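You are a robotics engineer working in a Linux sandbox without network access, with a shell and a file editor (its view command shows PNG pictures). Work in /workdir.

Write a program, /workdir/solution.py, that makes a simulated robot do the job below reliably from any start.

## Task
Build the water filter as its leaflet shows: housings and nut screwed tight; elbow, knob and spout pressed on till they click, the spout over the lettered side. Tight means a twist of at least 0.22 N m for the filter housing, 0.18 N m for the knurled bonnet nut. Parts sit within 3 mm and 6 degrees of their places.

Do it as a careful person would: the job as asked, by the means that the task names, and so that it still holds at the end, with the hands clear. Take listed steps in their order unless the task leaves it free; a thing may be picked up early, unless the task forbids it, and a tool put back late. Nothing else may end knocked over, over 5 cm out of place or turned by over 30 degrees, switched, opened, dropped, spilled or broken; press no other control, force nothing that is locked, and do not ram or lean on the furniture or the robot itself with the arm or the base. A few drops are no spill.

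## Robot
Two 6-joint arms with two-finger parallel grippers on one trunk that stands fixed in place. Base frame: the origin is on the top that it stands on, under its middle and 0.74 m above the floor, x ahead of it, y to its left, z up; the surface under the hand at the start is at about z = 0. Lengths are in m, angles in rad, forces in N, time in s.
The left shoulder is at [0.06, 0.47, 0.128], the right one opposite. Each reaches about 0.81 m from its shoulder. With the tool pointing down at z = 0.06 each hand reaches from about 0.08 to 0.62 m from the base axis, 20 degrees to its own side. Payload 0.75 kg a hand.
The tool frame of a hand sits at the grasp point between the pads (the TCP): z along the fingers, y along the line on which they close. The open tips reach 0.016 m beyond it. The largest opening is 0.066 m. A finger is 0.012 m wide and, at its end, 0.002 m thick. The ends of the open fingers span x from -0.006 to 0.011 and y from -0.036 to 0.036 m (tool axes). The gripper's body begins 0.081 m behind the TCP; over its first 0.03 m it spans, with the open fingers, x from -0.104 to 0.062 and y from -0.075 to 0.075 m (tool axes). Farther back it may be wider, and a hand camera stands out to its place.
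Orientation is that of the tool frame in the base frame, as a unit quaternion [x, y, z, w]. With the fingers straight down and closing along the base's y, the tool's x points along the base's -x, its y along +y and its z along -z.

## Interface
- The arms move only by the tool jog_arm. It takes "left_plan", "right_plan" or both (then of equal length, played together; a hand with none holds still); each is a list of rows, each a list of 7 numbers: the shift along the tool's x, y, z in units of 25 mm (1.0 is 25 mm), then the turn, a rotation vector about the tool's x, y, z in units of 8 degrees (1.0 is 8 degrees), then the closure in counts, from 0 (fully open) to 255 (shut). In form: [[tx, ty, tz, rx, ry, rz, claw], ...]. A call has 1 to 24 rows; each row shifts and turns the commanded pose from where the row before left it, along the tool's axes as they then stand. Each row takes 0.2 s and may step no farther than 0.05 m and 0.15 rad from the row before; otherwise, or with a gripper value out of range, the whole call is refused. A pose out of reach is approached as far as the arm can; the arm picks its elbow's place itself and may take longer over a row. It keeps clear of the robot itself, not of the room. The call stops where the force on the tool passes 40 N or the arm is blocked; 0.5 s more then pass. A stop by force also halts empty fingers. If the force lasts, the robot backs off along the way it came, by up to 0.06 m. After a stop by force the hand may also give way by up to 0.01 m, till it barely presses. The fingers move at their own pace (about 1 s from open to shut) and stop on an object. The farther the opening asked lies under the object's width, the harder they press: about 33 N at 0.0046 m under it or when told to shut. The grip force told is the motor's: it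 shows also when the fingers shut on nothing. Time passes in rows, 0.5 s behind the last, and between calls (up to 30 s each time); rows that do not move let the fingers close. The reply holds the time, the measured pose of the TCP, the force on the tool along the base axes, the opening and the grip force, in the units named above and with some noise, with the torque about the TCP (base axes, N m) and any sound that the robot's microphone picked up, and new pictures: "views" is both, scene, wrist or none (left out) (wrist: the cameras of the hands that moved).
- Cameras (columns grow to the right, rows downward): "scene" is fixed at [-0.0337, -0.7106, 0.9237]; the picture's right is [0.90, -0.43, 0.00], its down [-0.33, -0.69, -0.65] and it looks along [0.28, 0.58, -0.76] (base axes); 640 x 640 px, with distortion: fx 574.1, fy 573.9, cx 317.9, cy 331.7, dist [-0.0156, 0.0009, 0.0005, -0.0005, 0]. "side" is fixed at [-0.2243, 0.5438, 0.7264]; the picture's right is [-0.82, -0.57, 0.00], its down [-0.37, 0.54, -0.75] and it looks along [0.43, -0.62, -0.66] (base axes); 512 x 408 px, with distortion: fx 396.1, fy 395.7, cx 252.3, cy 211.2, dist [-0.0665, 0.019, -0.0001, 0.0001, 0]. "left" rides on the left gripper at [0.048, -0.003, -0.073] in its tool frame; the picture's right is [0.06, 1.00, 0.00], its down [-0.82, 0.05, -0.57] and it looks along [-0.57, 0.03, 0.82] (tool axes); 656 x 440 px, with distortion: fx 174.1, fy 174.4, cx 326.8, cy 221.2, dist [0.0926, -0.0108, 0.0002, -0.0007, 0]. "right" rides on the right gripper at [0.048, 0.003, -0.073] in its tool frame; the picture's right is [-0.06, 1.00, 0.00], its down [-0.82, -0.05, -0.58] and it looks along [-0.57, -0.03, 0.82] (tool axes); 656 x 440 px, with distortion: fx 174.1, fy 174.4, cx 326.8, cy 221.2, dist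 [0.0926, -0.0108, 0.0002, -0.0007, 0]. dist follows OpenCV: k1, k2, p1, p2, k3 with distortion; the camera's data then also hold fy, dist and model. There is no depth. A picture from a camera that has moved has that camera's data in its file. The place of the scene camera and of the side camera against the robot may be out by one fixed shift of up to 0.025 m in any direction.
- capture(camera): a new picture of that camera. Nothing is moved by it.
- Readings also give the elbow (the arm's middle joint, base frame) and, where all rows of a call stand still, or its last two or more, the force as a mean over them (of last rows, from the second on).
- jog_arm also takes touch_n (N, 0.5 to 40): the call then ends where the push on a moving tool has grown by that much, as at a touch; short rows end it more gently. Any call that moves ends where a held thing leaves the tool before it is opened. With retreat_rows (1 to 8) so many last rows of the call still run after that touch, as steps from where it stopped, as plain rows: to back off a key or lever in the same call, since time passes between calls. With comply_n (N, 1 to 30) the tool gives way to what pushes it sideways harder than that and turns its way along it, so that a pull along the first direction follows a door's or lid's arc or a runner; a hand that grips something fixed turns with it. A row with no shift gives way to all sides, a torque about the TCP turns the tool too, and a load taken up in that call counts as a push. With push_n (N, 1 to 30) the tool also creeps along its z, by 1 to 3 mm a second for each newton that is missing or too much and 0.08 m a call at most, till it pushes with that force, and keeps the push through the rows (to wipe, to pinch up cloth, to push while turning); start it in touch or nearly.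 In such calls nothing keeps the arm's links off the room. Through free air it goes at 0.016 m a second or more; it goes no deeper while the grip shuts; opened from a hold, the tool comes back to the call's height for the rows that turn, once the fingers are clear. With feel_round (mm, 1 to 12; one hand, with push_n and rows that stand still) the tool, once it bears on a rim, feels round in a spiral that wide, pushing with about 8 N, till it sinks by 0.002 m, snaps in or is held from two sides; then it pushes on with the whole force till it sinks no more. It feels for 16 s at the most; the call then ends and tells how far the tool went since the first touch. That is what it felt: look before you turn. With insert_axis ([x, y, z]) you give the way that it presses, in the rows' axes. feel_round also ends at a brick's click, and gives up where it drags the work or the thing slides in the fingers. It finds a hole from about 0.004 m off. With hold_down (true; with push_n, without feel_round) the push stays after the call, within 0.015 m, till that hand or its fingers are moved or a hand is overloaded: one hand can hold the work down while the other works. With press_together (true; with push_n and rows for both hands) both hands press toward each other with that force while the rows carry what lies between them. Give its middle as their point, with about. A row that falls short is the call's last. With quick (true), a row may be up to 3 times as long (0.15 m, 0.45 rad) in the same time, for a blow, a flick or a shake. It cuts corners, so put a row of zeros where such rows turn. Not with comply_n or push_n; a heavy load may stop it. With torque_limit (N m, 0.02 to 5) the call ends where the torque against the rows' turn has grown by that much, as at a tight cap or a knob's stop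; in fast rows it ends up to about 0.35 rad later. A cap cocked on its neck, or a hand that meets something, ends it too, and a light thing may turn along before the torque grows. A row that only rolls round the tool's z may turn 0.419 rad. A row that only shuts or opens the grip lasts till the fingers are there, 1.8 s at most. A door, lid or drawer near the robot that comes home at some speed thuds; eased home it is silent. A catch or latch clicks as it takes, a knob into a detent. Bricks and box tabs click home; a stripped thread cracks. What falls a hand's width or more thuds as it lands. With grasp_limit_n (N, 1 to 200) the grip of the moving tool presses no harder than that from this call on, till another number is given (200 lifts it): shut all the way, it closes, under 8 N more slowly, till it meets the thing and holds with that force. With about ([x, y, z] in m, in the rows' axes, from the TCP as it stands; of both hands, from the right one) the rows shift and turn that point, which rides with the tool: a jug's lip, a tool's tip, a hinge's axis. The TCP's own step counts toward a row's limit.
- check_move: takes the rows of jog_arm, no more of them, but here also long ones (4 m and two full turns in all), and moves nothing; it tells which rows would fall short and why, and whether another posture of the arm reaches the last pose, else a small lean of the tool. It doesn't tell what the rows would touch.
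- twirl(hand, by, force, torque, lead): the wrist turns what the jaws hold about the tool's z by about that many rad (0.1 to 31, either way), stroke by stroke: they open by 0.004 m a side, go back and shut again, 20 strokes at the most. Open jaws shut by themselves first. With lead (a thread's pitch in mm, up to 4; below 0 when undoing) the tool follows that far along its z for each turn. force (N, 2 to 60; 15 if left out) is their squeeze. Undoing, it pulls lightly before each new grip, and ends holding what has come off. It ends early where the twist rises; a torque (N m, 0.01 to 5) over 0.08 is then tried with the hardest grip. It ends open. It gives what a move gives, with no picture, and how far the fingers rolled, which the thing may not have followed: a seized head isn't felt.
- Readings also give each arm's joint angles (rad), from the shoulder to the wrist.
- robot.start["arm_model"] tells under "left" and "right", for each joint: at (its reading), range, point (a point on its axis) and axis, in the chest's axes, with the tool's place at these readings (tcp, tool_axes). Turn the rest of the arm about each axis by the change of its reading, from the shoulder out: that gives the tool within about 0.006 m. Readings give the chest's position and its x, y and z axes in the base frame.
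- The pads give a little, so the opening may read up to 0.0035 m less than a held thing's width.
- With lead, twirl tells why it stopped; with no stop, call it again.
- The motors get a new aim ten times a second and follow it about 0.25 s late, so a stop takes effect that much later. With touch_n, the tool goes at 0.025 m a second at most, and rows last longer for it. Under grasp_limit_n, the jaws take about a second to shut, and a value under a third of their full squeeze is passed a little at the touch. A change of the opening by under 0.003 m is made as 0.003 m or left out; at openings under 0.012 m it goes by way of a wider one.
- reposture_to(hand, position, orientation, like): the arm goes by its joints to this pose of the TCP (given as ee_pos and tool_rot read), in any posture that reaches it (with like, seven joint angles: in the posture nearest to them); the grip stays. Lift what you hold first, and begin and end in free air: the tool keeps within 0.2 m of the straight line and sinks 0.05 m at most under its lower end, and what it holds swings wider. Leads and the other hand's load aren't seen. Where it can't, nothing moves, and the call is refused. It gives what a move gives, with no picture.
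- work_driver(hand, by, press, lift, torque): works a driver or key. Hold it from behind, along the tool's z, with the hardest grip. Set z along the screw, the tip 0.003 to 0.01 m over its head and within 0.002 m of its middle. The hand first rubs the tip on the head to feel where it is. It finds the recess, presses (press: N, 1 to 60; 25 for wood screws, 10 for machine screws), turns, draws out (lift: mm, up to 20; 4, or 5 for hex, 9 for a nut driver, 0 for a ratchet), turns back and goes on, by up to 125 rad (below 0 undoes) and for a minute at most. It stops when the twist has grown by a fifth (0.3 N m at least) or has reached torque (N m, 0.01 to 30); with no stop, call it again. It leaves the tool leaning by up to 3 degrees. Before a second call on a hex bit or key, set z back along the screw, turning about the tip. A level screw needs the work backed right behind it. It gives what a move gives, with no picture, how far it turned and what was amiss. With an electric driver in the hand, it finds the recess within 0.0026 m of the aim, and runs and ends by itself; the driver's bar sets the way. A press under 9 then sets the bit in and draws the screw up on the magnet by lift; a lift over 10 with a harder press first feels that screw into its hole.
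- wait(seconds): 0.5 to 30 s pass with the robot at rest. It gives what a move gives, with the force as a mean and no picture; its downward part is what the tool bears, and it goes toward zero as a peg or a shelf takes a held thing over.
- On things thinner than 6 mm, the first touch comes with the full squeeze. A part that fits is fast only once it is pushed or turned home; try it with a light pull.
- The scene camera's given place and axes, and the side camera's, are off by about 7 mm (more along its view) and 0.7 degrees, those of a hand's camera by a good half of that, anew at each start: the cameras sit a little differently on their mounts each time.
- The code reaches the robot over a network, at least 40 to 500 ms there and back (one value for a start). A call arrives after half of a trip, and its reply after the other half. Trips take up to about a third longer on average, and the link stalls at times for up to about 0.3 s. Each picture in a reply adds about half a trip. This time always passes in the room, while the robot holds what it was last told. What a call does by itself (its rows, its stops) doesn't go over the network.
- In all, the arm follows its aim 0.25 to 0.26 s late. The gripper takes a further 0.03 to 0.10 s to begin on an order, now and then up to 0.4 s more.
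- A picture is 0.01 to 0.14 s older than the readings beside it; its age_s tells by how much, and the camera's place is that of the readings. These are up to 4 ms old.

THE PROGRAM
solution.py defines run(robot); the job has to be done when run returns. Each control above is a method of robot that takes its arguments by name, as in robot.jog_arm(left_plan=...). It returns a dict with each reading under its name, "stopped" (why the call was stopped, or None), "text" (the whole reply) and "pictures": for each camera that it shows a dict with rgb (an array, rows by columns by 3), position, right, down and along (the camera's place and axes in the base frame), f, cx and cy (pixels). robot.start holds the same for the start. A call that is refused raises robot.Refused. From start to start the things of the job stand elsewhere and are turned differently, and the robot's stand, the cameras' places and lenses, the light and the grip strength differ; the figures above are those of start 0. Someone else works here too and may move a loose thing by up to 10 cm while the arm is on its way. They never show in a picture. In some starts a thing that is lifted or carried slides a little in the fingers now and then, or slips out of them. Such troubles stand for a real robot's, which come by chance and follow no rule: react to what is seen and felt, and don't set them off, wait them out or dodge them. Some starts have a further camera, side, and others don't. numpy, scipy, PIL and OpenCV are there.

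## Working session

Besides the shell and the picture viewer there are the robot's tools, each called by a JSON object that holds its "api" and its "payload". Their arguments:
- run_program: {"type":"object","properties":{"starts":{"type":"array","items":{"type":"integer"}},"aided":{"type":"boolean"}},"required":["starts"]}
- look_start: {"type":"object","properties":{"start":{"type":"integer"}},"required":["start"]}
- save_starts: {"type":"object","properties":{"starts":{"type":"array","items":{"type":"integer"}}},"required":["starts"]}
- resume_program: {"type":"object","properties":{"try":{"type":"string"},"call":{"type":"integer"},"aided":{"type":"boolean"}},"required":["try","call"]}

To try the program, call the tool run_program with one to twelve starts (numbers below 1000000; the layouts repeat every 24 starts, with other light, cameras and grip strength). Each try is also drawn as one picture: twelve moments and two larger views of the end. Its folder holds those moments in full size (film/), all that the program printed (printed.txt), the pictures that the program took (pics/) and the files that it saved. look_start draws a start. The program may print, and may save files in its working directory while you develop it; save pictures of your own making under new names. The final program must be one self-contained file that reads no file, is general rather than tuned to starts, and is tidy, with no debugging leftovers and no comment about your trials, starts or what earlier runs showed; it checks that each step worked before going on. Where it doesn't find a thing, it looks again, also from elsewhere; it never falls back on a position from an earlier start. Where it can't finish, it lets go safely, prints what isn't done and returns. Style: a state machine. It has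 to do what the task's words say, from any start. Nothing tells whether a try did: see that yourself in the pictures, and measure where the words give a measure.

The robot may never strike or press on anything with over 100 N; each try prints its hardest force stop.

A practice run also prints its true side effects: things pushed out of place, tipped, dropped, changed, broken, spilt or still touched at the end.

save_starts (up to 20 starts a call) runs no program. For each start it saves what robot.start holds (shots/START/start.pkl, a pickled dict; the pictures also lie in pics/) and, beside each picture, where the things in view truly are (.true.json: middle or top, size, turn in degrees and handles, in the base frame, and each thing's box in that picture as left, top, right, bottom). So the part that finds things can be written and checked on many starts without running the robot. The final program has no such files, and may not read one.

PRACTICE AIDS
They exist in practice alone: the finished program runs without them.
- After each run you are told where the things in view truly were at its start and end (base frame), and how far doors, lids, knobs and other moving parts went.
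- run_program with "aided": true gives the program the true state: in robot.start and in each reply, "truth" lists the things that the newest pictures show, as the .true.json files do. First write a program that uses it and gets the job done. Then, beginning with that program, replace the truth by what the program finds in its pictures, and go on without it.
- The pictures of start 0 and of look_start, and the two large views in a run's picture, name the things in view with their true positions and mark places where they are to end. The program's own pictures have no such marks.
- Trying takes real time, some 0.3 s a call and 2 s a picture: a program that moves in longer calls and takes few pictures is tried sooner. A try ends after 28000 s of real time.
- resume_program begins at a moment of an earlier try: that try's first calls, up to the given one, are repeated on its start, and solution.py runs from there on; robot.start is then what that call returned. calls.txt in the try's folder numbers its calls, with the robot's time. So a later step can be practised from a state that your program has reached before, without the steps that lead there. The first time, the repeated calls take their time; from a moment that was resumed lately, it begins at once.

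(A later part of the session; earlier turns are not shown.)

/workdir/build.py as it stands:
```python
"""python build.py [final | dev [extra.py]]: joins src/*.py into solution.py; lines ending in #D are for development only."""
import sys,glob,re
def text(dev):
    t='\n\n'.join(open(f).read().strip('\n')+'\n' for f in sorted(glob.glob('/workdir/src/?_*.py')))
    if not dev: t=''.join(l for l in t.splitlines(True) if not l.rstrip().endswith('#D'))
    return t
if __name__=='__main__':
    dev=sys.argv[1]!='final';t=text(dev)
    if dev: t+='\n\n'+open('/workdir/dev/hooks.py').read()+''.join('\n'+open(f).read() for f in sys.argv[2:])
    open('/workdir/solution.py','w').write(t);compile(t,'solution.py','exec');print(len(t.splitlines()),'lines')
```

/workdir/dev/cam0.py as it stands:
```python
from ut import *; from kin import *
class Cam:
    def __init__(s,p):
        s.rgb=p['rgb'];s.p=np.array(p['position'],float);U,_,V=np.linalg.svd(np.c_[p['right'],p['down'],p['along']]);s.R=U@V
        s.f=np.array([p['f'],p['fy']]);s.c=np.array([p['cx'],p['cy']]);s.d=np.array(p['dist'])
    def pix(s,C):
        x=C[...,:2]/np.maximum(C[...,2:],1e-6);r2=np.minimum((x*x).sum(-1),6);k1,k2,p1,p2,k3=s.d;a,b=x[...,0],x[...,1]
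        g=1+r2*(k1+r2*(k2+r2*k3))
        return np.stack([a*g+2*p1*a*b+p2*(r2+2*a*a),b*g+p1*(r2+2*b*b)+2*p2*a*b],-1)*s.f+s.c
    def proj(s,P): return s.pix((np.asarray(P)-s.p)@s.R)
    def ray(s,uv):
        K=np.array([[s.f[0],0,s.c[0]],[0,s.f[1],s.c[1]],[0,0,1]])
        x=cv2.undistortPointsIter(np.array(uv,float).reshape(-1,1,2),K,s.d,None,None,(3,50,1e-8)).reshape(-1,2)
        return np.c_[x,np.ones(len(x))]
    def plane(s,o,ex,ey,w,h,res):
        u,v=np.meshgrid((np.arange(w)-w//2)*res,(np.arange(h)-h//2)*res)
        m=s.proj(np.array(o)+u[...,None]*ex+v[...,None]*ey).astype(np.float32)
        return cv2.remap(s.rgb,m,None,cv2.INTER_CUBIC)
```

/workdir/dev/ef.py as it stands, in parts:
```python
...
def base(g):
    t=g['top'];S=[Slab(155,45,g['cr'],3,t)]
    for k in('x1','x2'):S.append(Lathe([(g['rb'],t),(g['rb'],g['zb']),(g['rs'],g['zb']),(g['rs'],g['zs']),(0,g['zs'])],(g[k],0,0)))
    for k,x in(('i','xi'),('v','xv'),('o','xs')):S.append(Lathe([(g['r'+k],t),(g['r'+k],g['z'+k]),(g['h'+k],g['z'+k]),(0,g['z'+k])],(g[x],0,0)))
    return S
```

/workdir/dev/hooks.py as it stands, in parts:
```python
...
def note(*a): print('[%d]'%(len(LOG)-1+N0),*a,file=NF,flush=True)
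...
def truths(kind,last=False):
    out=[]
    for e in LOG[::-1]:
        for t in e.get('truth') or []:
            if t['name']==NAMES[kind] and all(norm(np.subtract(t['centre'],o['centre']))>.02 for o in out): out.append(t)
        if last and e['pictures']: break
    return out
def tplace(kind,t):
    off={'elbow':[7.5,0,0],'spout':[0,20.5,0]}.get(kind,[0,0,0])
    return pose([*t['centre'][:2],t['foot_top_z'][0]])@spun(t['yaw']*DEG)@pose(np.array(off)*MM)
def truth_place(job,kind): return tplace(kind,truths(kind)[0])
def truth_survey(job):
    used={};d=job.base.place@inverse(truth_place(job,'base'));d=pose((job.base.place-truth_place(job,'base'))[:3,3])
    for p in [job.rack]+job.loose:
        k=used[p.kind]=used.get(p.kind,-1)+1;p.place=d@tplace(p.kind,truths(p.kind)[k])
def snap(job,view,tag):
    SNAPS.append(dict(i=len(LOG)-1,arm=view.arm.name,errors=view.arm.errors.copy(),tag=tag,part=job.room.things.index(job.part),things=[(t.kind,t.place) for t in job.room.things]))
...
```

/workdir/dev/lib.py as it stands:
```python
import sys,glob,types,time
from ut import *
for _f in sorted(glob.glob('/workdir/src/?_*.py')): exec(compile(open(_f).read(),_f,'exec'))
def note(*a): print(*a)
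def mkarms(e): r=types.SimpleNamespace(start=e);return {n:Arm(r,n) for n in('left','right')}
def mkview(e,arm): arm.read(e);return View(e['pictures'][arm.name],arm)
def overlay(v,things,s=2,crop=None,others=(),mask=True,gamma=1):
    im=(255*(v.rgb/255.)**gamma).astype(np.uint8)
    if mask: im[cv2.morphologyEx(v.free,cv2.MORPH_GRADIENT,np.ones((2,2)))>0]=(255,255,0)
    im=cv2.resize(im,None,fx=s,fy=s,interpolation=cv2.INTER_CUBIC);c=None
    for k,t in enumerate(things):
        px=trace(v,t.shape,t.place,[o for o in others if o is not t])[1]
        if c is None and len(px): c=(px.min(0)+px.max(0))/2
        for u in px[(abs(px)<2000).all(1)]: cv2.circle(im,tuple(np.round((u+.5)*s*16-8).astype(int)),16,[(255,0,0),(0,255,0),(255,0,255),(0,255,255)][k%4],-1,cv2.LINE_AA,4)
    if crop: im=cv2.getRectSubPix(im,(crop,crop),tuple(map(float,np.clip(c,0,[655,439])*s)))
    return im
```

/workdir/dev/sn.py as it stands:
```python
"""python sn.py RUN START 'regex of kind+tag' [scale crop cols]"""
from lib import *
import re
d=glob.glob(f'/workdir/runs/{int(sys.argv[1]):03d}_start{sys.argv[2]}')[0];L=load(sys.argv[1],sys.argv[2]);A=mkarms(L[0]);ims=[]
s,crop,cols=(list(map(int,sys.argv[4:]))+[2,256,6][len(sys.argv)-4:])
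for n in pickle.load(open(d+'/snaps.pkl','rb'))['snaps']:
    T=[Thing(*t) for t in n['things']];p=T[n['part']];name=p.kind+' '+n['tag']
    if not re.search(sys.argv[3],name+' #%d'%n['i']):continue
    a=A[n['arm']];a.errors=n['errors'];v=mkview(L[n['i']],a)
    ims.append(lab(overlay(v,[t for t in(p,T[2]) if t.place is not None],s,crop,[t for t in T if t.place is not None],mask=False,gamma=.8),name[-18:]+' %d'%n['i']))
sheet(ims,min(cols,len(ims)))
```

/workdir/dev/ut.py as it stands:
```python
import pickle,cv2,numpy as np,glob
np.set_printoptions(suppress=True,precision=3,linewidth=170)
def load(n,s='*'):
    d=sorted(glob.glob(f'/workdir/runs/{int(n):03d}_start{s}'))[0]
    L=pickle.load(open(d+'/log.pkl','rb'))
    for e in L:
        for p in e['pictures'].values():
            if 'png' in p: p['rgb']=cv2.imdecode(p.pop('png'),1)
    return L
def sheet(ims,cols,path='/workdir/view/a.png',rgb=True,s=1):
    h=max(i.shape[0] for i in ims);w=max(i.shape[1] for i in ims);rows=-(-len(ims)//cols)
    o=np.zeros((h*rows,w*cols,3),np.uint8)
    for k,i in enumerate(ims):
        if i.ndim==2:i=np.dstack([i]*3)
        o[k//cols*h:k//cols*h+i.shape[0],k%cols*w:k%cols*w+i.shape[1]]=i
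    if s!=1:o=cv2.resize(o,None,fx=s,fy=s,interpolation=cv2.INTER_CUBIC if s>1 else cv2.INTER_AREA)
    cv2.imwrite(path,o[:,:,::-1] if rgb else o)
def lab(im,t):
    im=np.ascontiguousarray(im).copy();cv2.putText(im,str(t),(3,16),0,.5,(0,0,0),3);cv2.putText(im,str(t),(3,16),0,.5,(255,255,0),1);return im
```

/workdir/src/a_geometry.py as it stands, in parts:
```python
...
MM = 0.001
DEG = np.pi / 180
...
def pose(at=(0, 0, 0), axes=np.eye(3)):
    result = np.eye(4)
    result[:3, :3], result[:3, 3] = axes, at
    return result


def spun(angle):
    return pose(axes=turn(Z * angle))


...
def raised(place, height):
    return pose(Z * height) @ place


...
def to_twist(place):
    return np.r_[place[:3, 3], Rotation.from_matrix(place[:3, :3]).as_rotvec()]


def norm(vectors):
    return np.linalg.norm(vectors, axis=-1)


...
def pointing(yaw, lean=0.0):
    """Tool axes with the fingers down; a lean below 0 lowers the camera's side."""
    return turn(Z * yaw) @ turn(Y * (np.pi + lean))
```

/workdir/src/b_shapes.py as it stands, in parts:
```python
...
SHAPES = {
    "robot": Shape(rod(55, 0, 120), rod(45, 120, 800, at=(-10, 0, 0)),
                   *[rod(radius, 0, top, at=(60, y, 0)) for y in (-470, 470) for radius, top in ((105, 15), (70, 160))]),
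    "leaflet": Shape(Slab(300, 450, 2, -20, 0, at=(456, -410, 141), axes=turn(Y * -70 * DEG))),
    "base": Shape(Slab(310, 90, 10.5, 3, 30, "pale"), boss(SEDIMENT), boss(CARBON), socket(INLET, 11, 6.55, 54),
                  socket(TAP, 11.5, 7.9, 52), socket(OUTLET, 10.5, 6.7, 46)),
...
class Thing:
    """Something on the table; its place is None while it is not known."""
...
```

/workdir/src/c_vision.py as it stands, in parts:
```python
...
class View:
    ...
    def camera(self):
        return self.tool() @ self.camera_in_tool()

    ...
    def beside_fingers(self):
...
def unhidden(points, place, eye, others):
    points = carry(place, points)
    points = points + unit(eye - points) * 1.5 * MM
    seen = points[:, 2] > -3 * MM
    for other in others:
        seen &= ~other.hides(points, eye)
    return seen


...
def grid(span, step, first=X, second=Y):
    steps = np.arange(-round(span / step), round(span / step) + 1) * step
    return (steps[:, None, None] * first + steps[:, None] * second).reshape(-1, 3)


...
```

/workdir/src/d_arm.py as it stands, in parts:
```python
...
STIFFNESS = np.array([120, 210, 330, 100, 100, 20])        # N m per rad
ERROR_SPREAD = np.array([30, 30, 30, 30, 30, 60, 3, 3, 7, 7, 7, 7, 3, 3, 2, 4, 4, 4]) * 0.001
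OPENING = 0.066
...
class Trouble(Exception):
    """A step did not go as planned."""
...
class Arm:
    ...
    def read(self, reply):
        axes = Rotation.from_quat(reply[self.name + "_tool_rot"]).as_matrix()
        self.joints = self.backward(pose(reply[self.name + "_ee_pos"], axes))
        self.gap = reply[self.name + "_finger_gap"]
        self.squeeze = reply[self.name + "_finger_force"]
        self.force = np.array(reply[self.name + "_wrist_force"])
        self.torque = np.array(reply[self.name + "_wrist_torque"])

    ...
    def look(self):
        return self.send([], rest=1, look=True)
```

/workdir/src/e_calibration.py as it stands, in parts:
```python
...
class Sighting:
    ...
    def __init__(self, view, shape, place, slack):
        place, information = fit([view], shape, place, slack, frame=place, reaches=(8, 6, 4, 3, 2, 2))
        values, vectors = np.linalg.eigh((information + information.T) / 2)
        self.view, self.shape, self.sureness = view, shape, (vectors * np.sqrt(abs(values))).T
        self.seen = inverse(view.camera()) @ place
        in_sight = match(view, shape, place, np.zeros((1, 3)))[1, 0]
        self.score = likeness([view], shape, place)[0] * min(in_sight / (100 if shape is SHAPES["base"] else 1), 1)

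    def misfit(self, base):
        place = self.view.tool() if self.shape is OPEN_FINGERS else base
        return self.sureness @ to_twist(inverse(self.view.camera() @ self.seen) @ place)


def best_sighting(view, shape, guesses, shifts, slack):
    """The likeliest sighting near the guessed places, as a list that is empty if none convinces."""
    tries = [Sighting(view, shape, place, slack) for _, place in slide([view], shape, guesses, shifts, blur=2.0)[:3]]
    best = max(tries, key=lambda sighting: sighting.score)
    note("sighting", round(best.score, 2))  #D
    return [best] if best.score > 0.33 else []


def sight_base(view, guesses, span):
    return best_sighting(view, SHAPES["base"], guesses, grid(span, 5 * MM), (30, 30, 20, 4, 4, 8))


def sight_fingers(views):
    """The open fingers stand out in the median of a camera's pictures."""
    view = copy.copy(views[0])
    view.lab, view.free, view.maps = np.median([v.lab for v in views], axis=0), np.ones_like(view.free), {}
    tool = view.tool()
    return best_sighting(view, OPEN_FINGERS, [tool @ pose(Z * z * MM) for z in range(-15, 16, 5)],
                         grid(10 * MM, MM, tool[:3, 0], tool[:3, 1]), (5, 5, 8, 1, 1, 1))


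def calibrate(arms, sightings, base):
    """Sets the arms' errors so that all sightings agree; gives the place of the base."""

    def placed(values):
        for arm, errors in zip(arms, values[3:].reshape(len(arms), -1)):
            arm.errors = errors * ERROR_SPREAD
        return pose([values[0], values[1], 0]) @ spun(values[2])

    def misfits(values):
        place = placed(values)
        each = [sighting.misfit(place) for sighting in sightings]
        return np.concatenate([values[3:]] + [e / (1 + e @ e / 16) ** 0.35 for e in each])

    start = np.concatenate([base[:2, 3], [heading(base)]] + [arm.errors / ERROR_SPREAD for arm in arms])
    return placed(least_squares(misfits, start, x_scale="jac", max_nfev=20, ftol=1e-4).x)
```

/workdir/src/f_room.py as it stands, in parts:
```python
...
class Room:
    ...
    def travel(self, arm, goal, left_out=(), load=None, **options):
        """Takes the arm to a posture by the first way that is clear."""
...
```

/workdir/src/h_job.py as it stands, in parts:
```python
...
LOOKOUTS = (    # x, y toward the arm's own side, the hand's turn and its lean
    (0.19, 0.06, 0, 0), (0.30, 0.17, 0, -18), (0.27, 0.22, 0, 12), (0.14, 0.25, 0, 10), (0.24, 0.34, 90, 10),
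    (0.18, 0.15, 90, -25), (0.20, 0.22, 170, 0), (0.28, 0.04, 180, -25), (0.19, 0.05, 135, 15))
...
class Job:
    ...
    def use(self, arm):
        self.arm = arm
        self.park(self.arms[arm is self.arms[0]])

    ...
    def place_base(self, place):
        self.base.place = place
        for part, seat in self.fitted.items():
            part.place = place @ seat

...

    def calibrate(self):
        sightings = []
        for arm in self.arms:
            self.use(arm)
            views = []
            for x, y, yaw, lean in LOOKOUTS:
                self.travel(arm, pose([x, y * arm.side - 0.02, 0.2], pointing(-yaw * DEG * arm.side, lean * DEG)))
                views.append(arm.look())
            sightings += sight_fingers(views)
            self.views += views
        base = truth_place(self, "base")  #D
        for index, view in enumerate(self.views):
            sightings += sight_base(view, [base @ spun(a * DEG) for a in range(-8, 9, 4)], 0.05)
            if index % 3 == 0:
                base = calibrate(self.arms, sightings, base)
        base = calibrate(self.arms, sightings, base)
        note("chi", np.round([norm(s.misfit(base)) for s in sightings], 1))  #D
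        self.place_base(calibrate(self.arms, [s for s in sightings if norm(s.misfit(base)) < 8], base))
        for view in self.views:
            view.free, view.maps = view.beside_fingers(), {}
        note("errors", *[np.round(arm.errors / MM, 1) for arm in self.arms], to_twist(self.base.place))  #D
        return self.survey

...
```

View /workdir/view/a.png

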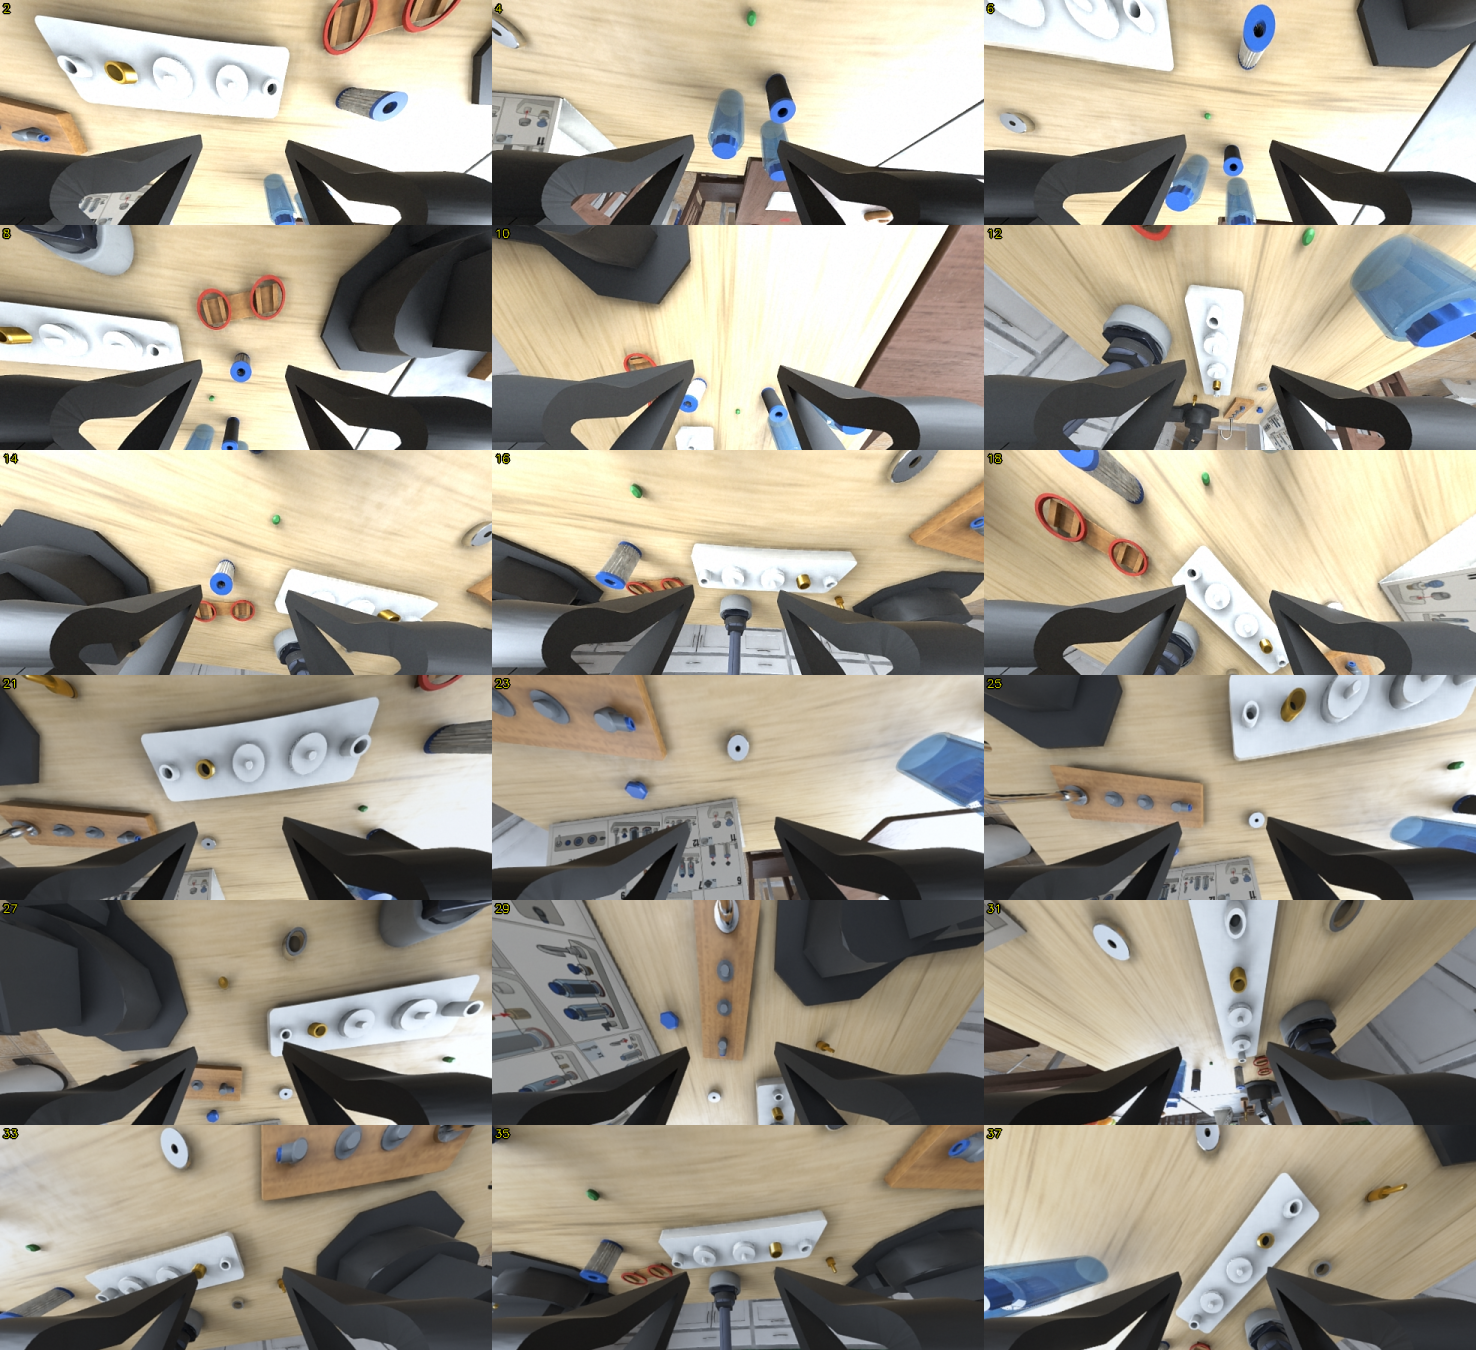

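```bash
cd /workdir/dev; cat > t4.py <<'E'
from lib import *
L=load(9,3);A=mkarms(L[0]);base=pose([.15,-.069,0])@spun(-91*DEG);ims=[]
for e in L[1:]:
    if 'left' in e['pictures']:
        v=mkview(e,A['left']);s=sight_base(v,[base@spun(a*DEG) for a in range(-8,9,4)],.05)
        if s: ims.append(overlay(v,[Thing('base',v.camera()@s[0].seen)],2,500,mask=False))
sheet(ims[:6],3)
E
python t4.py >/dev/null
```

```text
(no output)
```

View /workdir/view/a.png

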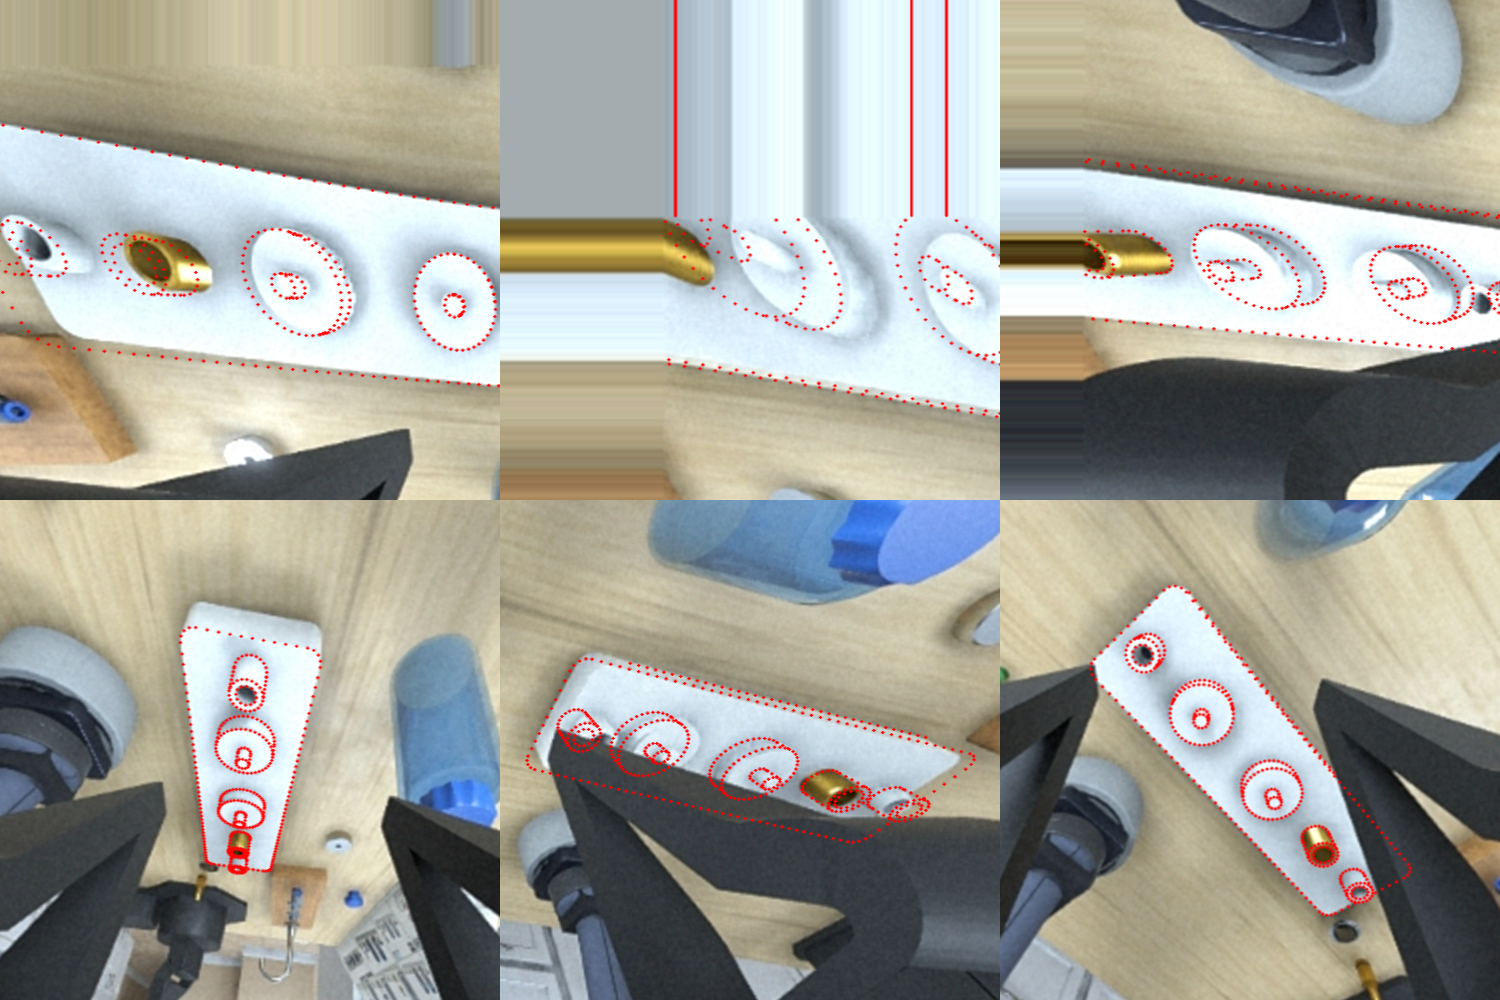

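```bash
cd /workdir; python - <<'E'
def sub(f,a,b):
    t=open(f).read();assert t.count(a)==1,(f,a,t.count(a));open(f,'w').write(t.replace(a,b))
open('dev/ed.py','w').write('''def sub(f,a,b):
    import glob
    f=glob.glob('/workdir/src/%s_*.py'%f)[0] if len(f)==1 else f
    t=open(f).read();assert t.count(a)==1,(f,a,t.count(a));open(f,'w').write(t.replace(a,b))
def cut(f,a,z,b):
    """replaces from a up to (not including) z"""
    import glob
    f=glob.glob('/workdir/src/%s_*.py'%f)[0] if len(f)==1 else f
    t=open(f).read();assert t.count(a)==1,(f,a,t.count(a));i=t.index(a);j=t.index(z,i+len(a)) if z else len(t);open(f,'w').write(t[:i]+b+t[j:])
''')
E
cd dev; python - <<'E'
from ed import *
sub('c','seen = points[:, 2] > -3 * MM','seen = np.ones(len(points), bool)')
cut('e','def sight_base','def sight_fingers','''def sight_base(view, base, doubt):
    """Looks for the base near its expected place; a doubt of 2 suits an arm not yet calibrated."""
    steps = range(-doubt, doubt + 1)
    guesses = [raised(base, up * 0.011) @ spun(about * 4 * DEG) for up in steps for about in steps]
    return best_sighting(view, SHAPES["base"], guesses, grid(0.005 + 0.02 * doubt, 5 * MM), (30, 30, 20, 4, 4, 8))


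''')
sub('e','reaches=(8, 6, 4, 3, 2, 2))','reaches=(9, 7, 5, 4, 3, 2, 2))')
sub('e','def calibrate(arms, sightings, base):','def adjust(arms, sightings, base):')
open('../src/e_calibration.py','a').write('''

def calibrate(arms, views, base):
    """Finds the errors of both arms from their views, in rounds that search ever closer."""
    fingers = [s for arm in arms for s in sight_fingers([view for view in views if view.arm is arm])]
    base, best = adjust(arms, fingers, base), {}
    for doubt in (2, 1, 0):
        for view in views:
            view.free, view.maps = view.beside_fingers(), {}
            if view not in best or doubt == 0:
                best.update({view: sighting for sighting in sight_base(view, base, doubt)})
        if doubt == 2:
            best = {s.view: s for arm in arms
                    for s in sorted((s for s in best.values() if s.view.arm is arm), key=lambda s: -s.score)[:4]}
        base = adjust(arms, fingers + list(best.values()), base)
        note("chi", np.round([norm(s.misfit(base)) for s in fingers + list(best.values())], 1))  #D
        best = {view: sighting for view, sighting in best.items() if norm(sighting.misfit(base)) < 7}
    if any(sum(view.arm is arm for view in best) < 3 for arm in arms):
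        raise Trouble("the base is not seen clearly enough")
    return adjust(arms, fingers + list(best.values()), base)
''')
sub('e','''    note("sighting", round(best.score, 2))  #D
''','')
cut('h','    def calibrate(self):','        note("errors"','''    def calibrate(self):
        for arm in self.arms:
            self.use(arm)
            for x, y, yaw, lean in LOOKOUTS:
                self.travel(arm, pose([x, y * arm.side - 0.02, 0.2], pointing(-yaw * DEG * arm.side, lean * DEG)))
                self.views.append(arm.look())
        base = truth_place(self, "base")  #D
        self.place_base(calibrate(self.arms, self.views, base))
''')
sub('hooks.py','''    for p in [job.rack]+job.loose:
        k=used[p.kind]=used.get(p.kind,-1)+1;p.place=d@tplace(p.kind,truths(p.kind)[k])
''','''    for p in job.loose:
        k=used[p.kind]=used.get(p.kind,-1)+1;p.place=d@tplace(p.kind,truths(p.kind)[k])
    s=[p.place for p in job.loose if p.kind=='stopper'];job.rack.place=s[0].copy();job.rack.place[:3,3]=(s[0]+s[1])[:3,3]/2*[1,1,0]
''')
E
cat > t5.py <<'E'
from lib import *
for s,b in((2,(.151,-.059,-89)),(3,(.147,-.069,-91))):
    L=load(9,s);A=mkarms(L[0]);V=[mkview(e,A[n]) for e in L[1:] for n in e['pictures']];t=time.time()
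    base=calibrate(list(A.values()),V,pose([b[0],b[1],0])@spun(b[2]*DEG));print(time.time()-t,to_twist(base))
    for a in A.values():print(np.round(a.errors*1e3,1))
E
export OMP_NUM_THREADS=1 OPENBLAS_NUM_THREADS=1; python t5.py; cd ..; python build.py dev
```

```text
chi [0.4 0.4]
chi [0.4 0.4]
chi [0.4 0.4]
1226 linesTraceback (most recent call last):
  File "/workdir/dev/t5.py", line 4, in <module>
    base=calibrate(list(A.values()),V,pose([b[0],b[1],0])@spun(b[2]*DEG));print(time.time()-t,to_twist(base))
  File "/workdir/src/e_calibration.py", line 76, in calibrate
    raise Trouble("the base is not seen clearly enough")
lib.Trouble: the base is not seen clearly enough
```

```bash
cd /workdir/dev; python - <<'E'
from ed import *
sub('e','return np.concatenate([values[3:]] +','return np.concatenate([values[:3] - start[:3], values[3:]] +')
E
export OMP_NUM_THREADS=1 OPENBLAS_NUM_THREADS=1; python t5.py; cd ..; python build.py dev
```

```text
chi [ 1.   1.5  0.5  0.4  0.8 25.6  1.4  1.2  3.8  1.2]
chi [ 1.   1.5  1.1  0.7  1.3  0.9  1.9  4.3  1.5  4.4  4.   1.4 31.2  2.9  2.4  1.6  0.8  1.4]
chi [1.  1.6 1.3 0.6 1.2 0.8 1.9 4.  1.3 4.2 4.1 1.5 2.8 2.4 1.6 0.9 1.5 2.6]
16.232936143875122 [ 0.154 -0.059  0.     0.     0.    -1.557]
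[  2.1   4.3  -1.6 -15.8 -20.6 -15.    0.8   0.2  -5.   -2.4  -1.3  -1.4  -0.1   0.9  -1.7  -0.7  -5.6   0.2]
[-12.1   0.5   1.   31.5 -11.6  29.9   4.2   4.6  -0.3  -2.7  -3.4  -1.6   0.1  -0.9   0.7   1.8  -0.9  -0.2]
chi [0.9 1.8 0.6 1.5 2.3 1.5 1.6 0.6 2.6 0.9]
chi [0.8 2.  0.9 1.9 2.8 1.2 1.5 0.8 3.  1.4 2.  1.7 1.  1.3 1.7 1.5 3.8 1. ]
chi [0.8 1.9 1.  1.8 2.8 1.  0.8 0.8 2.  1.5 2.  1.7 1.1 1.2 1.3 2.  4.  1. ]
17.543380737304688 [ 0.15  -0.07   0.    -0.    -0.    -1.576]
[ 31.9 -10.9   4.6 -74.2  13.2   8.3   2.7  -2.5  -6.   -1.1   4.5  -5.9   0.4   1.   -0.5  -3.6   0.4   0.3]
[  8.6  -0.8  -5.8   2.8 -26.  -28.7  -2.7   3.6   5.3  -3.1   8.9   8.5  -0.4  -1.   -0.    1.2   1.2  -0.3]
1226 lines
```

```bash
cd /workdir; sed -i 's/np.array(\[30, 30, 30, 30, 30, 60, 3/np.array([25, 20, 20, 45, 40, 60, 3/' src/d_arm.py; python build.py dev
```

```text
1226 lines
```

{"api": "run_program", "payload": {"starts": [2,3], "aided": true}}

```text
start 2: the program ran to its end; ended at 189 s after 89 calls; force stops 0; side effects: none; picture: runs/010_start2/film.png
truly, at the start (base frame, m): filter base middle [0.151, -0.059, 0.028], turned -89.0 degrees; green check valve middle [0.256, 0.154, 0.006], turned -74.0 degrees; red gasket middle [0.053, 0.255, 0.014], turned -75.0 degrees; pleated sediment cartridge middle [0.161, 0.22, 0.043], turned -129.0 degrees; cartridge stopper middle [0.251, -0.382, 0.024], turned -100.0 degrees; red gasket middle [0.077, 0.166, 0.014], turned -75.0 degrees; carbon cartridge middle [0.327, 0.209, 0.043], turned -120.0 degrees; cartridge stopper middle [0.242, -0.432, 0.024], turned -100.0 degrees; brass valve core middle [0.061, -0.29, 0.023], turned -115.0 degrees; spout collar middle [0.024, -0.171,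 0.008], turned -125.0 degrees; inlet elbow middle [0.263, -0.316, 0.029], turned -100.0 degrees; filter housing middle [0.368, 0.132, 0.065], turned -65.0 degrees; filter housing middle [0.419, 0.231, 0.065], turned -118.0 degrees; knurled bonnet nut middle [0.308, -0.176, 0.007], turned -77.0 degrees; blue tap knob middle [0.355, -0.369, 0.012], turned -112.0 degrees; gooseneck spout middle [0.211, -0.482, 0.072], turned -100.0 degrees
truly, at the end (base frame, m): filter base middle [0.151, -0.059, 0.028], turned -89.0 degrees; green check valve middle [0.148, 0.075, 0.036], turned 24.0 degrees; red gasket middle [0.053, 0.255, 0.014], turned -75.0 degrees; pleated sediment cartridge middle [0.161, 0.22, 0.043], turned -129.0 degrees; cartridge stopper middle [0.251, -0.383, 0.024], turned -100.0 degrees; red gasket middle [0.077, 0.166, 0.014], turned -75.0 degrees; carbon cartridge middle [0.327, 0.209, 0.043], turned -120.0 degrees; cartridge stopper middle [0.242, -0.432, 0.024], turned -100.0 degrees; brass valve core middle [0.061, -0.29, 0.023], turned -115.0 degrees; spout collar middle [0.024, -0.171, 0.008], turned -125.0 degrees; inlet elbow middle [0.149, 0.082, 0.062], turned -92.0 degrees; filter housing middle [0.368, 0.132, 0.065], turned -65.0 degrees; filter housing middle [0.419, 0.231, 0.065], turned -118.0 degrees; knurled bonnet nut middle [0.308, -0.176, 0.007], turned -77.0 degrees; blue tap knob middle [0.355, -0.369, 0.012], turned -112.0 degrees; gooseneck spout middle [0.211, -0.482, 0.072], turned -100.0 degrees
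 1223, in run
    main(job,state)
    ~~~~^^^^^^^^^^^
  File "solution.py", line 1217, in main
    def main(job,state): job.run(state)
                         ~~~~~~~^^^^^^^
  File "solution.py", line 951, in run
    state = state()
  File "solution.py", line 1054, in plan
    raise Trouble("no grip suits both its place and its seat")
<run_path>.Trouble: no grip suits both its place and its seat

start 3: the program ran to its end; ended at 175 s after 95 calls; force stops 0; side effects: none; picture: runs/010_start3/film.png
truly, at the start (base frame, m): filter base middle [0.147, -0.069, 0.028], turned -91.0 degrees; green check valve middle [0.039, 0.13, 0.006], turned -90.0 degrees; red gasket middle [0.07, 0.296, 0.014], turned -115.0 degrees; pleated sediment cartridge middle [0.218, 0.215, 0.043], turned -79.0 degrees; cartridge stopper middle [0.245, -0.352, 0.024], turned -85.0 degrees; red gasket middle [0.032, 0.212, 0.014], turned -115.0 degrees; carbon cartridge middle [0.33, 0.207, 0.043], turned -88.0 degrees; cartridge stopper middle [0.25, -0.402, 0.024], turned -85.0 degrees; brass valve core middle [0.08, -0.333, 0.023], turned -107.0 degrees; spout collar middle [0.098, -0.266, 0.008], turned -94.0 degrees; inlet elbow middle [0.239, -0.285, 0.029], turned -85.0 degrees; filter housing middle [0.279, 0.06, 0.065], turned -104.0 degrees; filter housing middle [0.327, 0.28, 0.065], turned -57.0 degrees; knurled bonnet nut middle [0.271, -0.161, 0.007], turned -90.0 degrees; blue tap knob middle [0.339, -0.319, 0.012], turned -64.0 degrees; gooseneck spout middle [0.234, -0.458, 0.072], turned -85.0 degrees
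truly, at the end (base frame, m): filter base middle [0.148, -0.069, 0.028], turned -91.0 degrees; green check valve middle [0.149, 0.065, 0.036], turned -113.0 degrees; red gasket middle [0.07, 0.296, 0.014], turned -115.0 degrees; pleated sediment cartridge middle [0.218, 0.215, 0.043], turned -79.0 degrees; cartridge stopper middle [0.245, -0.352, 0.024], turned -84.0 degrees; red gasket middle [0.032, 0.212, 0.014], turned -115.0 degrees; carbon cartridge middle [0.33, 0.207, 0.043], turned -88.0 degrees; cartridge stopper middle [0.25, -0.401, 0.024], turned -84.0 degrees; brass valve core middle [0.08, -0.333, 0.023], turned -107.0 degrees; spout collar middle [0.098, -0.266, 0.008], turned -94.0 degrees; inlet elbow middle [0.15, 0.072, 0.062], turned -94.0 degrees; filter housing middle [0.279, 0.06, 0.065], turned -104.0 degrees; filter housing middle [0.327, 0.28, 0.065], turned -57.0 degrees; knurled bonnet nut middle [0.271, -0.161, 0.007], turned -90.0 degrees; blue tap knob middle [0.339, -0.319, 0.012], turned -64.0 degrees; gooseneck spout middle [0.234, -0.458, 0.072], turned -84.0 degrees
 1223, in run
    main(job,state)
    ~~~~^^^^^^^^^^^
  File "solution.py", line 1217, in main
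    def main(job,state): job.run(state)
                         ~~~~~~~^^^^^^^
  File "solution.py", line 951, in run
    state = state()
  File "solution.py", line 1054, in plan
    raise Trouble("no grip suits both its place and its seat")
<run_path>.Trouble: no grip suits both its place and its seat
```

```bash
cd /workdir; sed -n '/== survey/,/Traceback/p' runs/010_start2/notes.txt | grep -v -E "travel|==" | cut -c1-170; cd dev; python sn.py 10 2 . 4 256 7
```

```text
[38] PLAN check valve right 3.7 lean -30 yaws 76 151
[39] part moved [-1.2  0.9 -0.1 -0.   0.   0. ] [0.297]
[39]   TRUE hover [-211.1  108.7    6. ] [0.0, 0.012] yaw 15.0 tilt 0 | mine [-212.9  108.6    5.9] | base [0.151, -0.059] -89.0
[41]   creep [ 2.1  0.6 -7.4]
[42]   creep [-0.6  0.7 -3.7]
[43]   creep [0.9 0.8 2.5]
[44] part moved [-0.6  0.  -0.2 -0.  -0.1  0. ] [0.157]
[44]   TRUE at [-211.1  108.7    6. ] [0.0, 0.012] yaw 15.0 tilt 0 | mine [-213.5  108.5    5.7] | base [0.151, -0.059] -89.0
[45] pinch [-2.  -1.1 14.6] gap 0.0109
[45] hold moved [-0.1 -0.   0.  -0.1  1.   2. ] [0.11] [0.108]
[45]   TRUE shut [-211.2  107.7    6. ] [0.0, 0.012] yaw 16.0 tilt 0 | mine [-213.8  107.5    5.7] | base [0.151, -0.059] -89.0
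[47] hold moved [ 0.1 -0.1  0.1 -0.   1.   0.1] [0.188] [0.196]
[47] base moved [ 0.4 -0.2 -0.1 -4.7 -1.9  4.2] [0.456]
[47]   TRUE over [-132.9    6.3   86. ] [0.08, 0.092] yaw 91.0 tilt 1 | mine [-134.2    3.8   86.4] | base [0.151, -0.059] -89.0
[49] hold moved [-0.  -0.   0.  -0.1  0.7  0.1] [0.183] [0.182]
[49] base moved [  0.2  -2.5   0.2   6.    5.6 -13.1] [0.397]
[49]   TRUE near [-134.     3.3   73. ] [0.067, 0.079] yaw 91.0 tilt 1 | mine [-135.5    2.6   72.4] | base [0.151, -0.059] -89.0
[49]   creep [ -2.6  -1.5 -10.4]
[50]   creep [-0.2  0.3 -4. ]
[51]   creep [ 0.2  0.6 -0.7]
[52]   creep [0.4 0.7 0.3]
[53]   creep [0.6 0.6 0.3]
[54]   creep [0.6 0.7 1.3]
[54]   foot [ 0.7 -0.6 54.7] [-4.  -9.4  1.2] [-0.09 -0.13  0.05]
[55]   foot [-0.1 -0.6 52.6] [-0.6 -2.9  3.4] [-0.31 -0.05  0.16]
[56]   foot [-0.8 -0.7 51.2] [2.2 3.2 6.1] [-0.29 -0.05  0.17]
[57]   foot [-1.6 -0.7 51.4] [2.5 3.  9. ] [-0.33  0.    0.14]
[58]   end [-1.7 -0.7 51.5] [-1.  -2.1 10.3] [-0.36  0.05  0.13]
[59]   TRUE in [-134.     0.3   58. ] [0.052, 0.064] yaw 91.0 tilt 1 | mine [-135.7   -0.7   57.5] | base [0.151, -0.059] -89.0
[62] base moved [-0.2  1.  -0.1  2.6 -0.6  5.3] [0.47]
[62]   TRUE after [-134.    -0.7   36. ] [0.03, 0.042] yaw 113.0 tilt 0 | mine [-134.    0.   36.] | base [0.151, -0.059] -89.0
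[62] PLAN elbow right 2.0 lean -10 yaws 80 91
[63] part moved [  0.8  -1.4  -0.   -8.  -38.1  -2.4] [0.512]
[63]   TRUE hover [258.9 107.5  29. ] [0.011, 0.046] yaw -11.0 tilt 0 | mine [257.5 109.9  28.5] | base [0.151, -0.059] -89.0
[65]   creep [ 1.2  0.5 -7.7]
[66]   creep [ 0.1 -0.2 -3.6]
[67]   creep [-0.5  0.3  0.6]
[68] part moved [  0.7  -0.    0.4   0.2 -34.6  -4. ] [0.442]
[68]   TRUE at [258.9 107.5  29. ] [0.011, 0.046] yaw -11.0 tilt 0 | mine [257.5 109.8  28.6] | base [0.151, -0.059] -89.0
[69] pinch [-0.9  0.8 14.5] gap 0.0164
[69] hold moved [  0.    0.1  -0.   -1.1  -0.5 -14.4] [0.278] [0.285]
[69]   TRUE shut [258.9 107.5  29. ] [0.011, 0.046] yaw -11.0 tilt 0 | mine [257.7 110.5  28.7] | base [0.151, -0.059] -89.0
[71] hold moved [-0.1  0.  -0.1  0.2  0.2 -0.9] [0.218] [0.234]
[71] base moved [-0.4  0.6  0.1 -0.6  1.4 -0.9] [0.51]
[71]   TRUE over [-140.1   -5.6   85. ] [0.067, 0.104] yaw 0.0 tilt 3 | mine [-140.8   -5.6   84.6] | base [0.151, -0.059] -89.0
[73] hold moved [ 0.   0.1 -0.1 -1.  -2.2  0.2] [0.192] [0.194]
[73] base moved [-0.   0.3 -0.3 -2.9 -0.4  4.6] [0.483]
[73]   TRUE near [-140.     2.4   77. ] [0.058, 0.095] yaw -1.0 tilt 4 | mine [-140.7    2.4   76.6] | base [0.151, -0.059] -89.0
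[73]   creep [-2.3  0.8 -3.1]
[74]   creep [ 1.3 -0.5 -2.4]
[75]   creep [ 1.3 -0.3 -0. ]
[76]   creep [ 0.4 -0.5 -0.2]
[77]   creep [-0.1  0.   0.9]
[77]   foot [ 0.   0.1 55.1] [ 2.2 16.7  1.1] [-0.3  -0.06 -0.01]
[78]   foot [ 0.5  0.9 53.3] [ 1.7  9.9 -1.3] [ 0.06 -0.12 -0.02]
[79]   foot [ 0.1  0.5 53. ] [ 1.7 11.   3.5] [-0.3  -0.04  0.01]
[80]   foot [ 0.4 -0.1 51.6] [ 1.  12.2  7.4] [-0.39 -0.01  0.03]
[81]   foot [-0.5  0.3 50.8] [0.  3.3 5. ] [-0.32  0.03 -0.02]
[82]   foot [-0.6  0.2 48. ] [-1.2  0.6  6.3] [-0.35  0.    0.01]
[83]   foot [-0.7  0.  45.1] [1.1 4.  7.2] [-0.36  0.16 -0.03]
[84]   foot [-1.6  0.1 44.6] [-0.6  5.5 13.8] [-0.41  0.03  0.02]
[85]   end [-2.1  0.1 44.5] [-0.3  3.1 16.1] [-0.38  0.04  0.01]
[86]   TRUE in [-142.     0.5   62. ] [0.044, 0.079] yaw -2.0 tilt 1 | mine [-143.1    0.3   62.2] | base [0.151, -0.059] -89.0
[89] base moved [-0.  -0.1  0.1 -1.8 -1.1 -1.1] [0.52]
[89]   TRUE after [-141.     0.5   62. ] [0.044, 0.079] yaw -3.0 tilt 0 | mine [-141.6    0.    60.5] | base [0.151, -0.059] -89.0
[89] Traceback (most recent call last):
```

View /workdir/view/a.png

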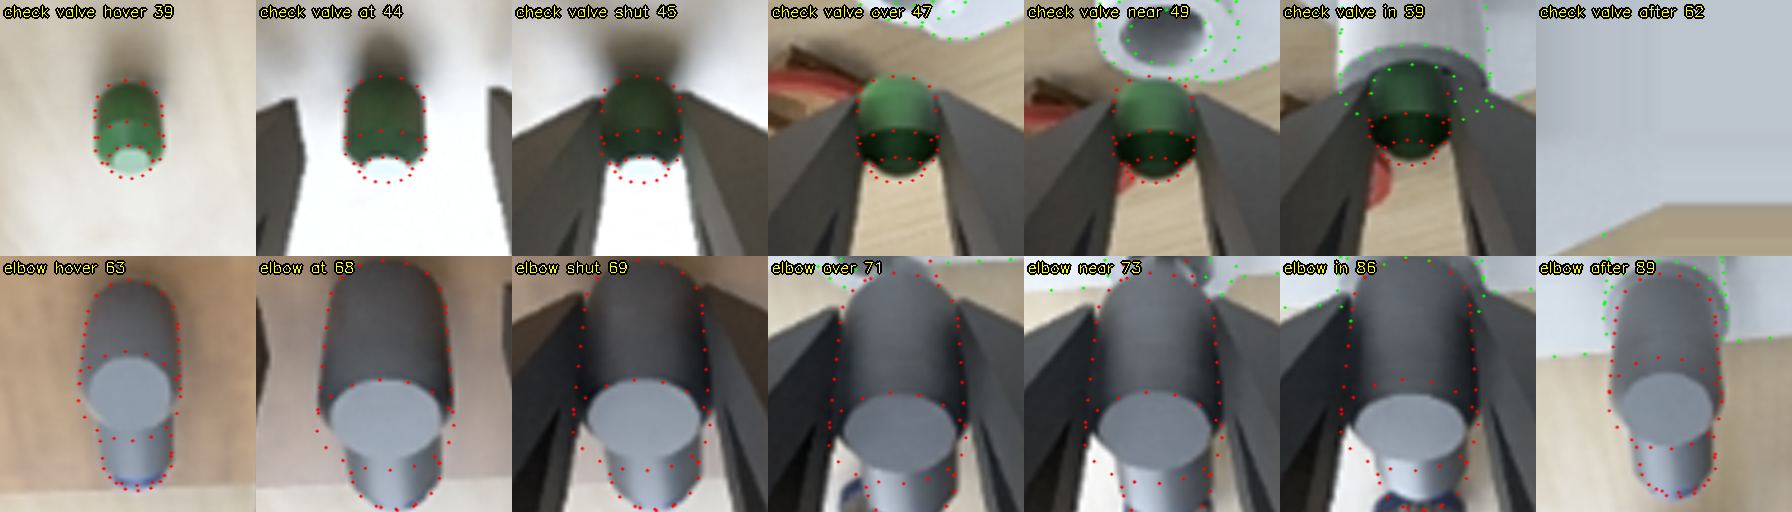

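```bash
cd /workdir/dev; python - <<'E'
from cam0 import *
for run in(6,7):
  try: L=load(run)
  except Exception as ex: continue
  for i,e in enumerate(L[1:]):
    n=e.get('arm')
    if n and 'qc' in e and e[n+'_wrist_force'][2]>9:
        q=pq(e,n);J=fk(q,SIDE[n],True)[2];F=np.array(e[n+'_wrist_force']);print(run,i,np.round((e['qc']-q)*1e3,1),F,np.round(-J[:3].T@F,2),e[n+'_wrist_torque'])
L=load(10,2);print(L[85]['text'])
E
```

```text
6 72 [  1.1  -0.7   5.5   0.5 -14.4  -3.6] [ 1.3  1.5 14.2] [0.27 5.77 4.25 0.18 0.31 0.  ] [-0.28, 0.12, -0.02]
6 73 [  1.3   4.3   5.6   0.1 -16.7  -2.2] [ 0.8  0.2 17.2] [ 0.27  6.84  4.52  0.18  0.03 -0.  ] [-0.35, 0.16, -0.01]
6 74 [  1.6   9.6   5.3  -0.3 -18.8  -1.8] [-1.1 -2.  20. ] [-0.12  7.72  4.27  0.01 -0.51  0.  ] [-0.38, 0.19, 0.0]
6 75 [  1.   13.9   6.4   1.1 -22.7  -4.2] [-2.  -3.6 23.2] [-0.23  8.83  4.44 -0.03 -0.88 -0.  ] [-0.39, 0.22, -0.04]
6 76 [  1.4  20.9   3.5   0.4 -21.1  -0.7] [-1.6 -1.8 26.5] [-0.33 10.28  5.94 -0.06 -0.49 -0.  ] [-0.61, 0.27, 0.0]
6 77 [  2.2  25.1   4.9  -1.4 -25.4   1. ] [-1.7 -5.  32.7] [ 0.08 12.48  6.45  0.13 -1.1   0.  ] [-0.69, 0.34, -0.04]
6 78 [  2.2  28.6   7.2  -1.4 -31.3   1. ] [-2.5 -4.6 35.4] [-0.27 13.55  7.17 -0.02 -1.09  0.  ] [-0.69, 0.42, 0.0]
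6 80 [ -2.5  34.    7.6   0.7 -28.4  -4.9] [ -6.8 -13.5  26.4] [-0.62  9.2   1.42 -0.23 -2.99  0.  ] [-0.13, 0.0, 0.0]
6 81 [ -2.5  28.6   4.1   0.7 -19.5  -4.9] [ -6.2 -13.7  19.7] [-0.37  6.55 -0.29 -0.15 -2.99  0.  ] [-0.19, 0.04, -0.05]
6 82 [ -2.   22.2   2.3  -0.8 -12.9  -3.5] [ -5.1 -12.3  14.5] [-0.16  4.63 -1.02 -0.07 -2.66  0.  ] [0.12, -0.03, -0.05]
6 97 [  2.2   2.4   6.7  -0.  -11.7  -3.6] [ 1.3 -1.8 17.4] [-0.12  7.54  5.05  0.03  0.31  0.  ] [0.18, 0.07, 0.08]
t: 182.9
left_ee_pos: [0.2683, 0.4215, 0.2222]
left_tool_rot: [0.708, 0.706, 0.003, 0.008]
left_wrist_force: [6.0, -2.9, 4.7]
left_wrist_torque: [0.17, 0.22, 0.0]
left_finger_gap: 0.066
left_finger_force: 0.2
left_joint angles: [0.225, -0.494, 0.0, 2.059, 0.002, 1.559, -1.347]
left_elbow: [-0.0271, 0.4901, 0.4201]
right_ee_pos: [0.1503, 0.0729, 0.0756]
right_tool_rot: [0.717, -0.688, -0.07, -0.088]
right_wrist_force: [-0.3, 3.1, 16.1]
right_wrist_torque: [-0.38, 0.04, 0.01]
right_finger_gap: 0.0164
right_finger_force: 30.9
right_joint angles: [1.4, 0.586, 0.0, 1.237, 0.021, 1.094, -0.222]
right_elbow: [0.0971, -0.258, 0.345]
right joints allow a turn about the tool's z of: [3.142, -2.793]
chest position: [-0.0002, 0.0, 0.1281]
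chest axes: [[1.0, 0.0, 0.0001], [0.0, 1.0, 0.0], [-0.0001, 0.0, 1.0]]
```

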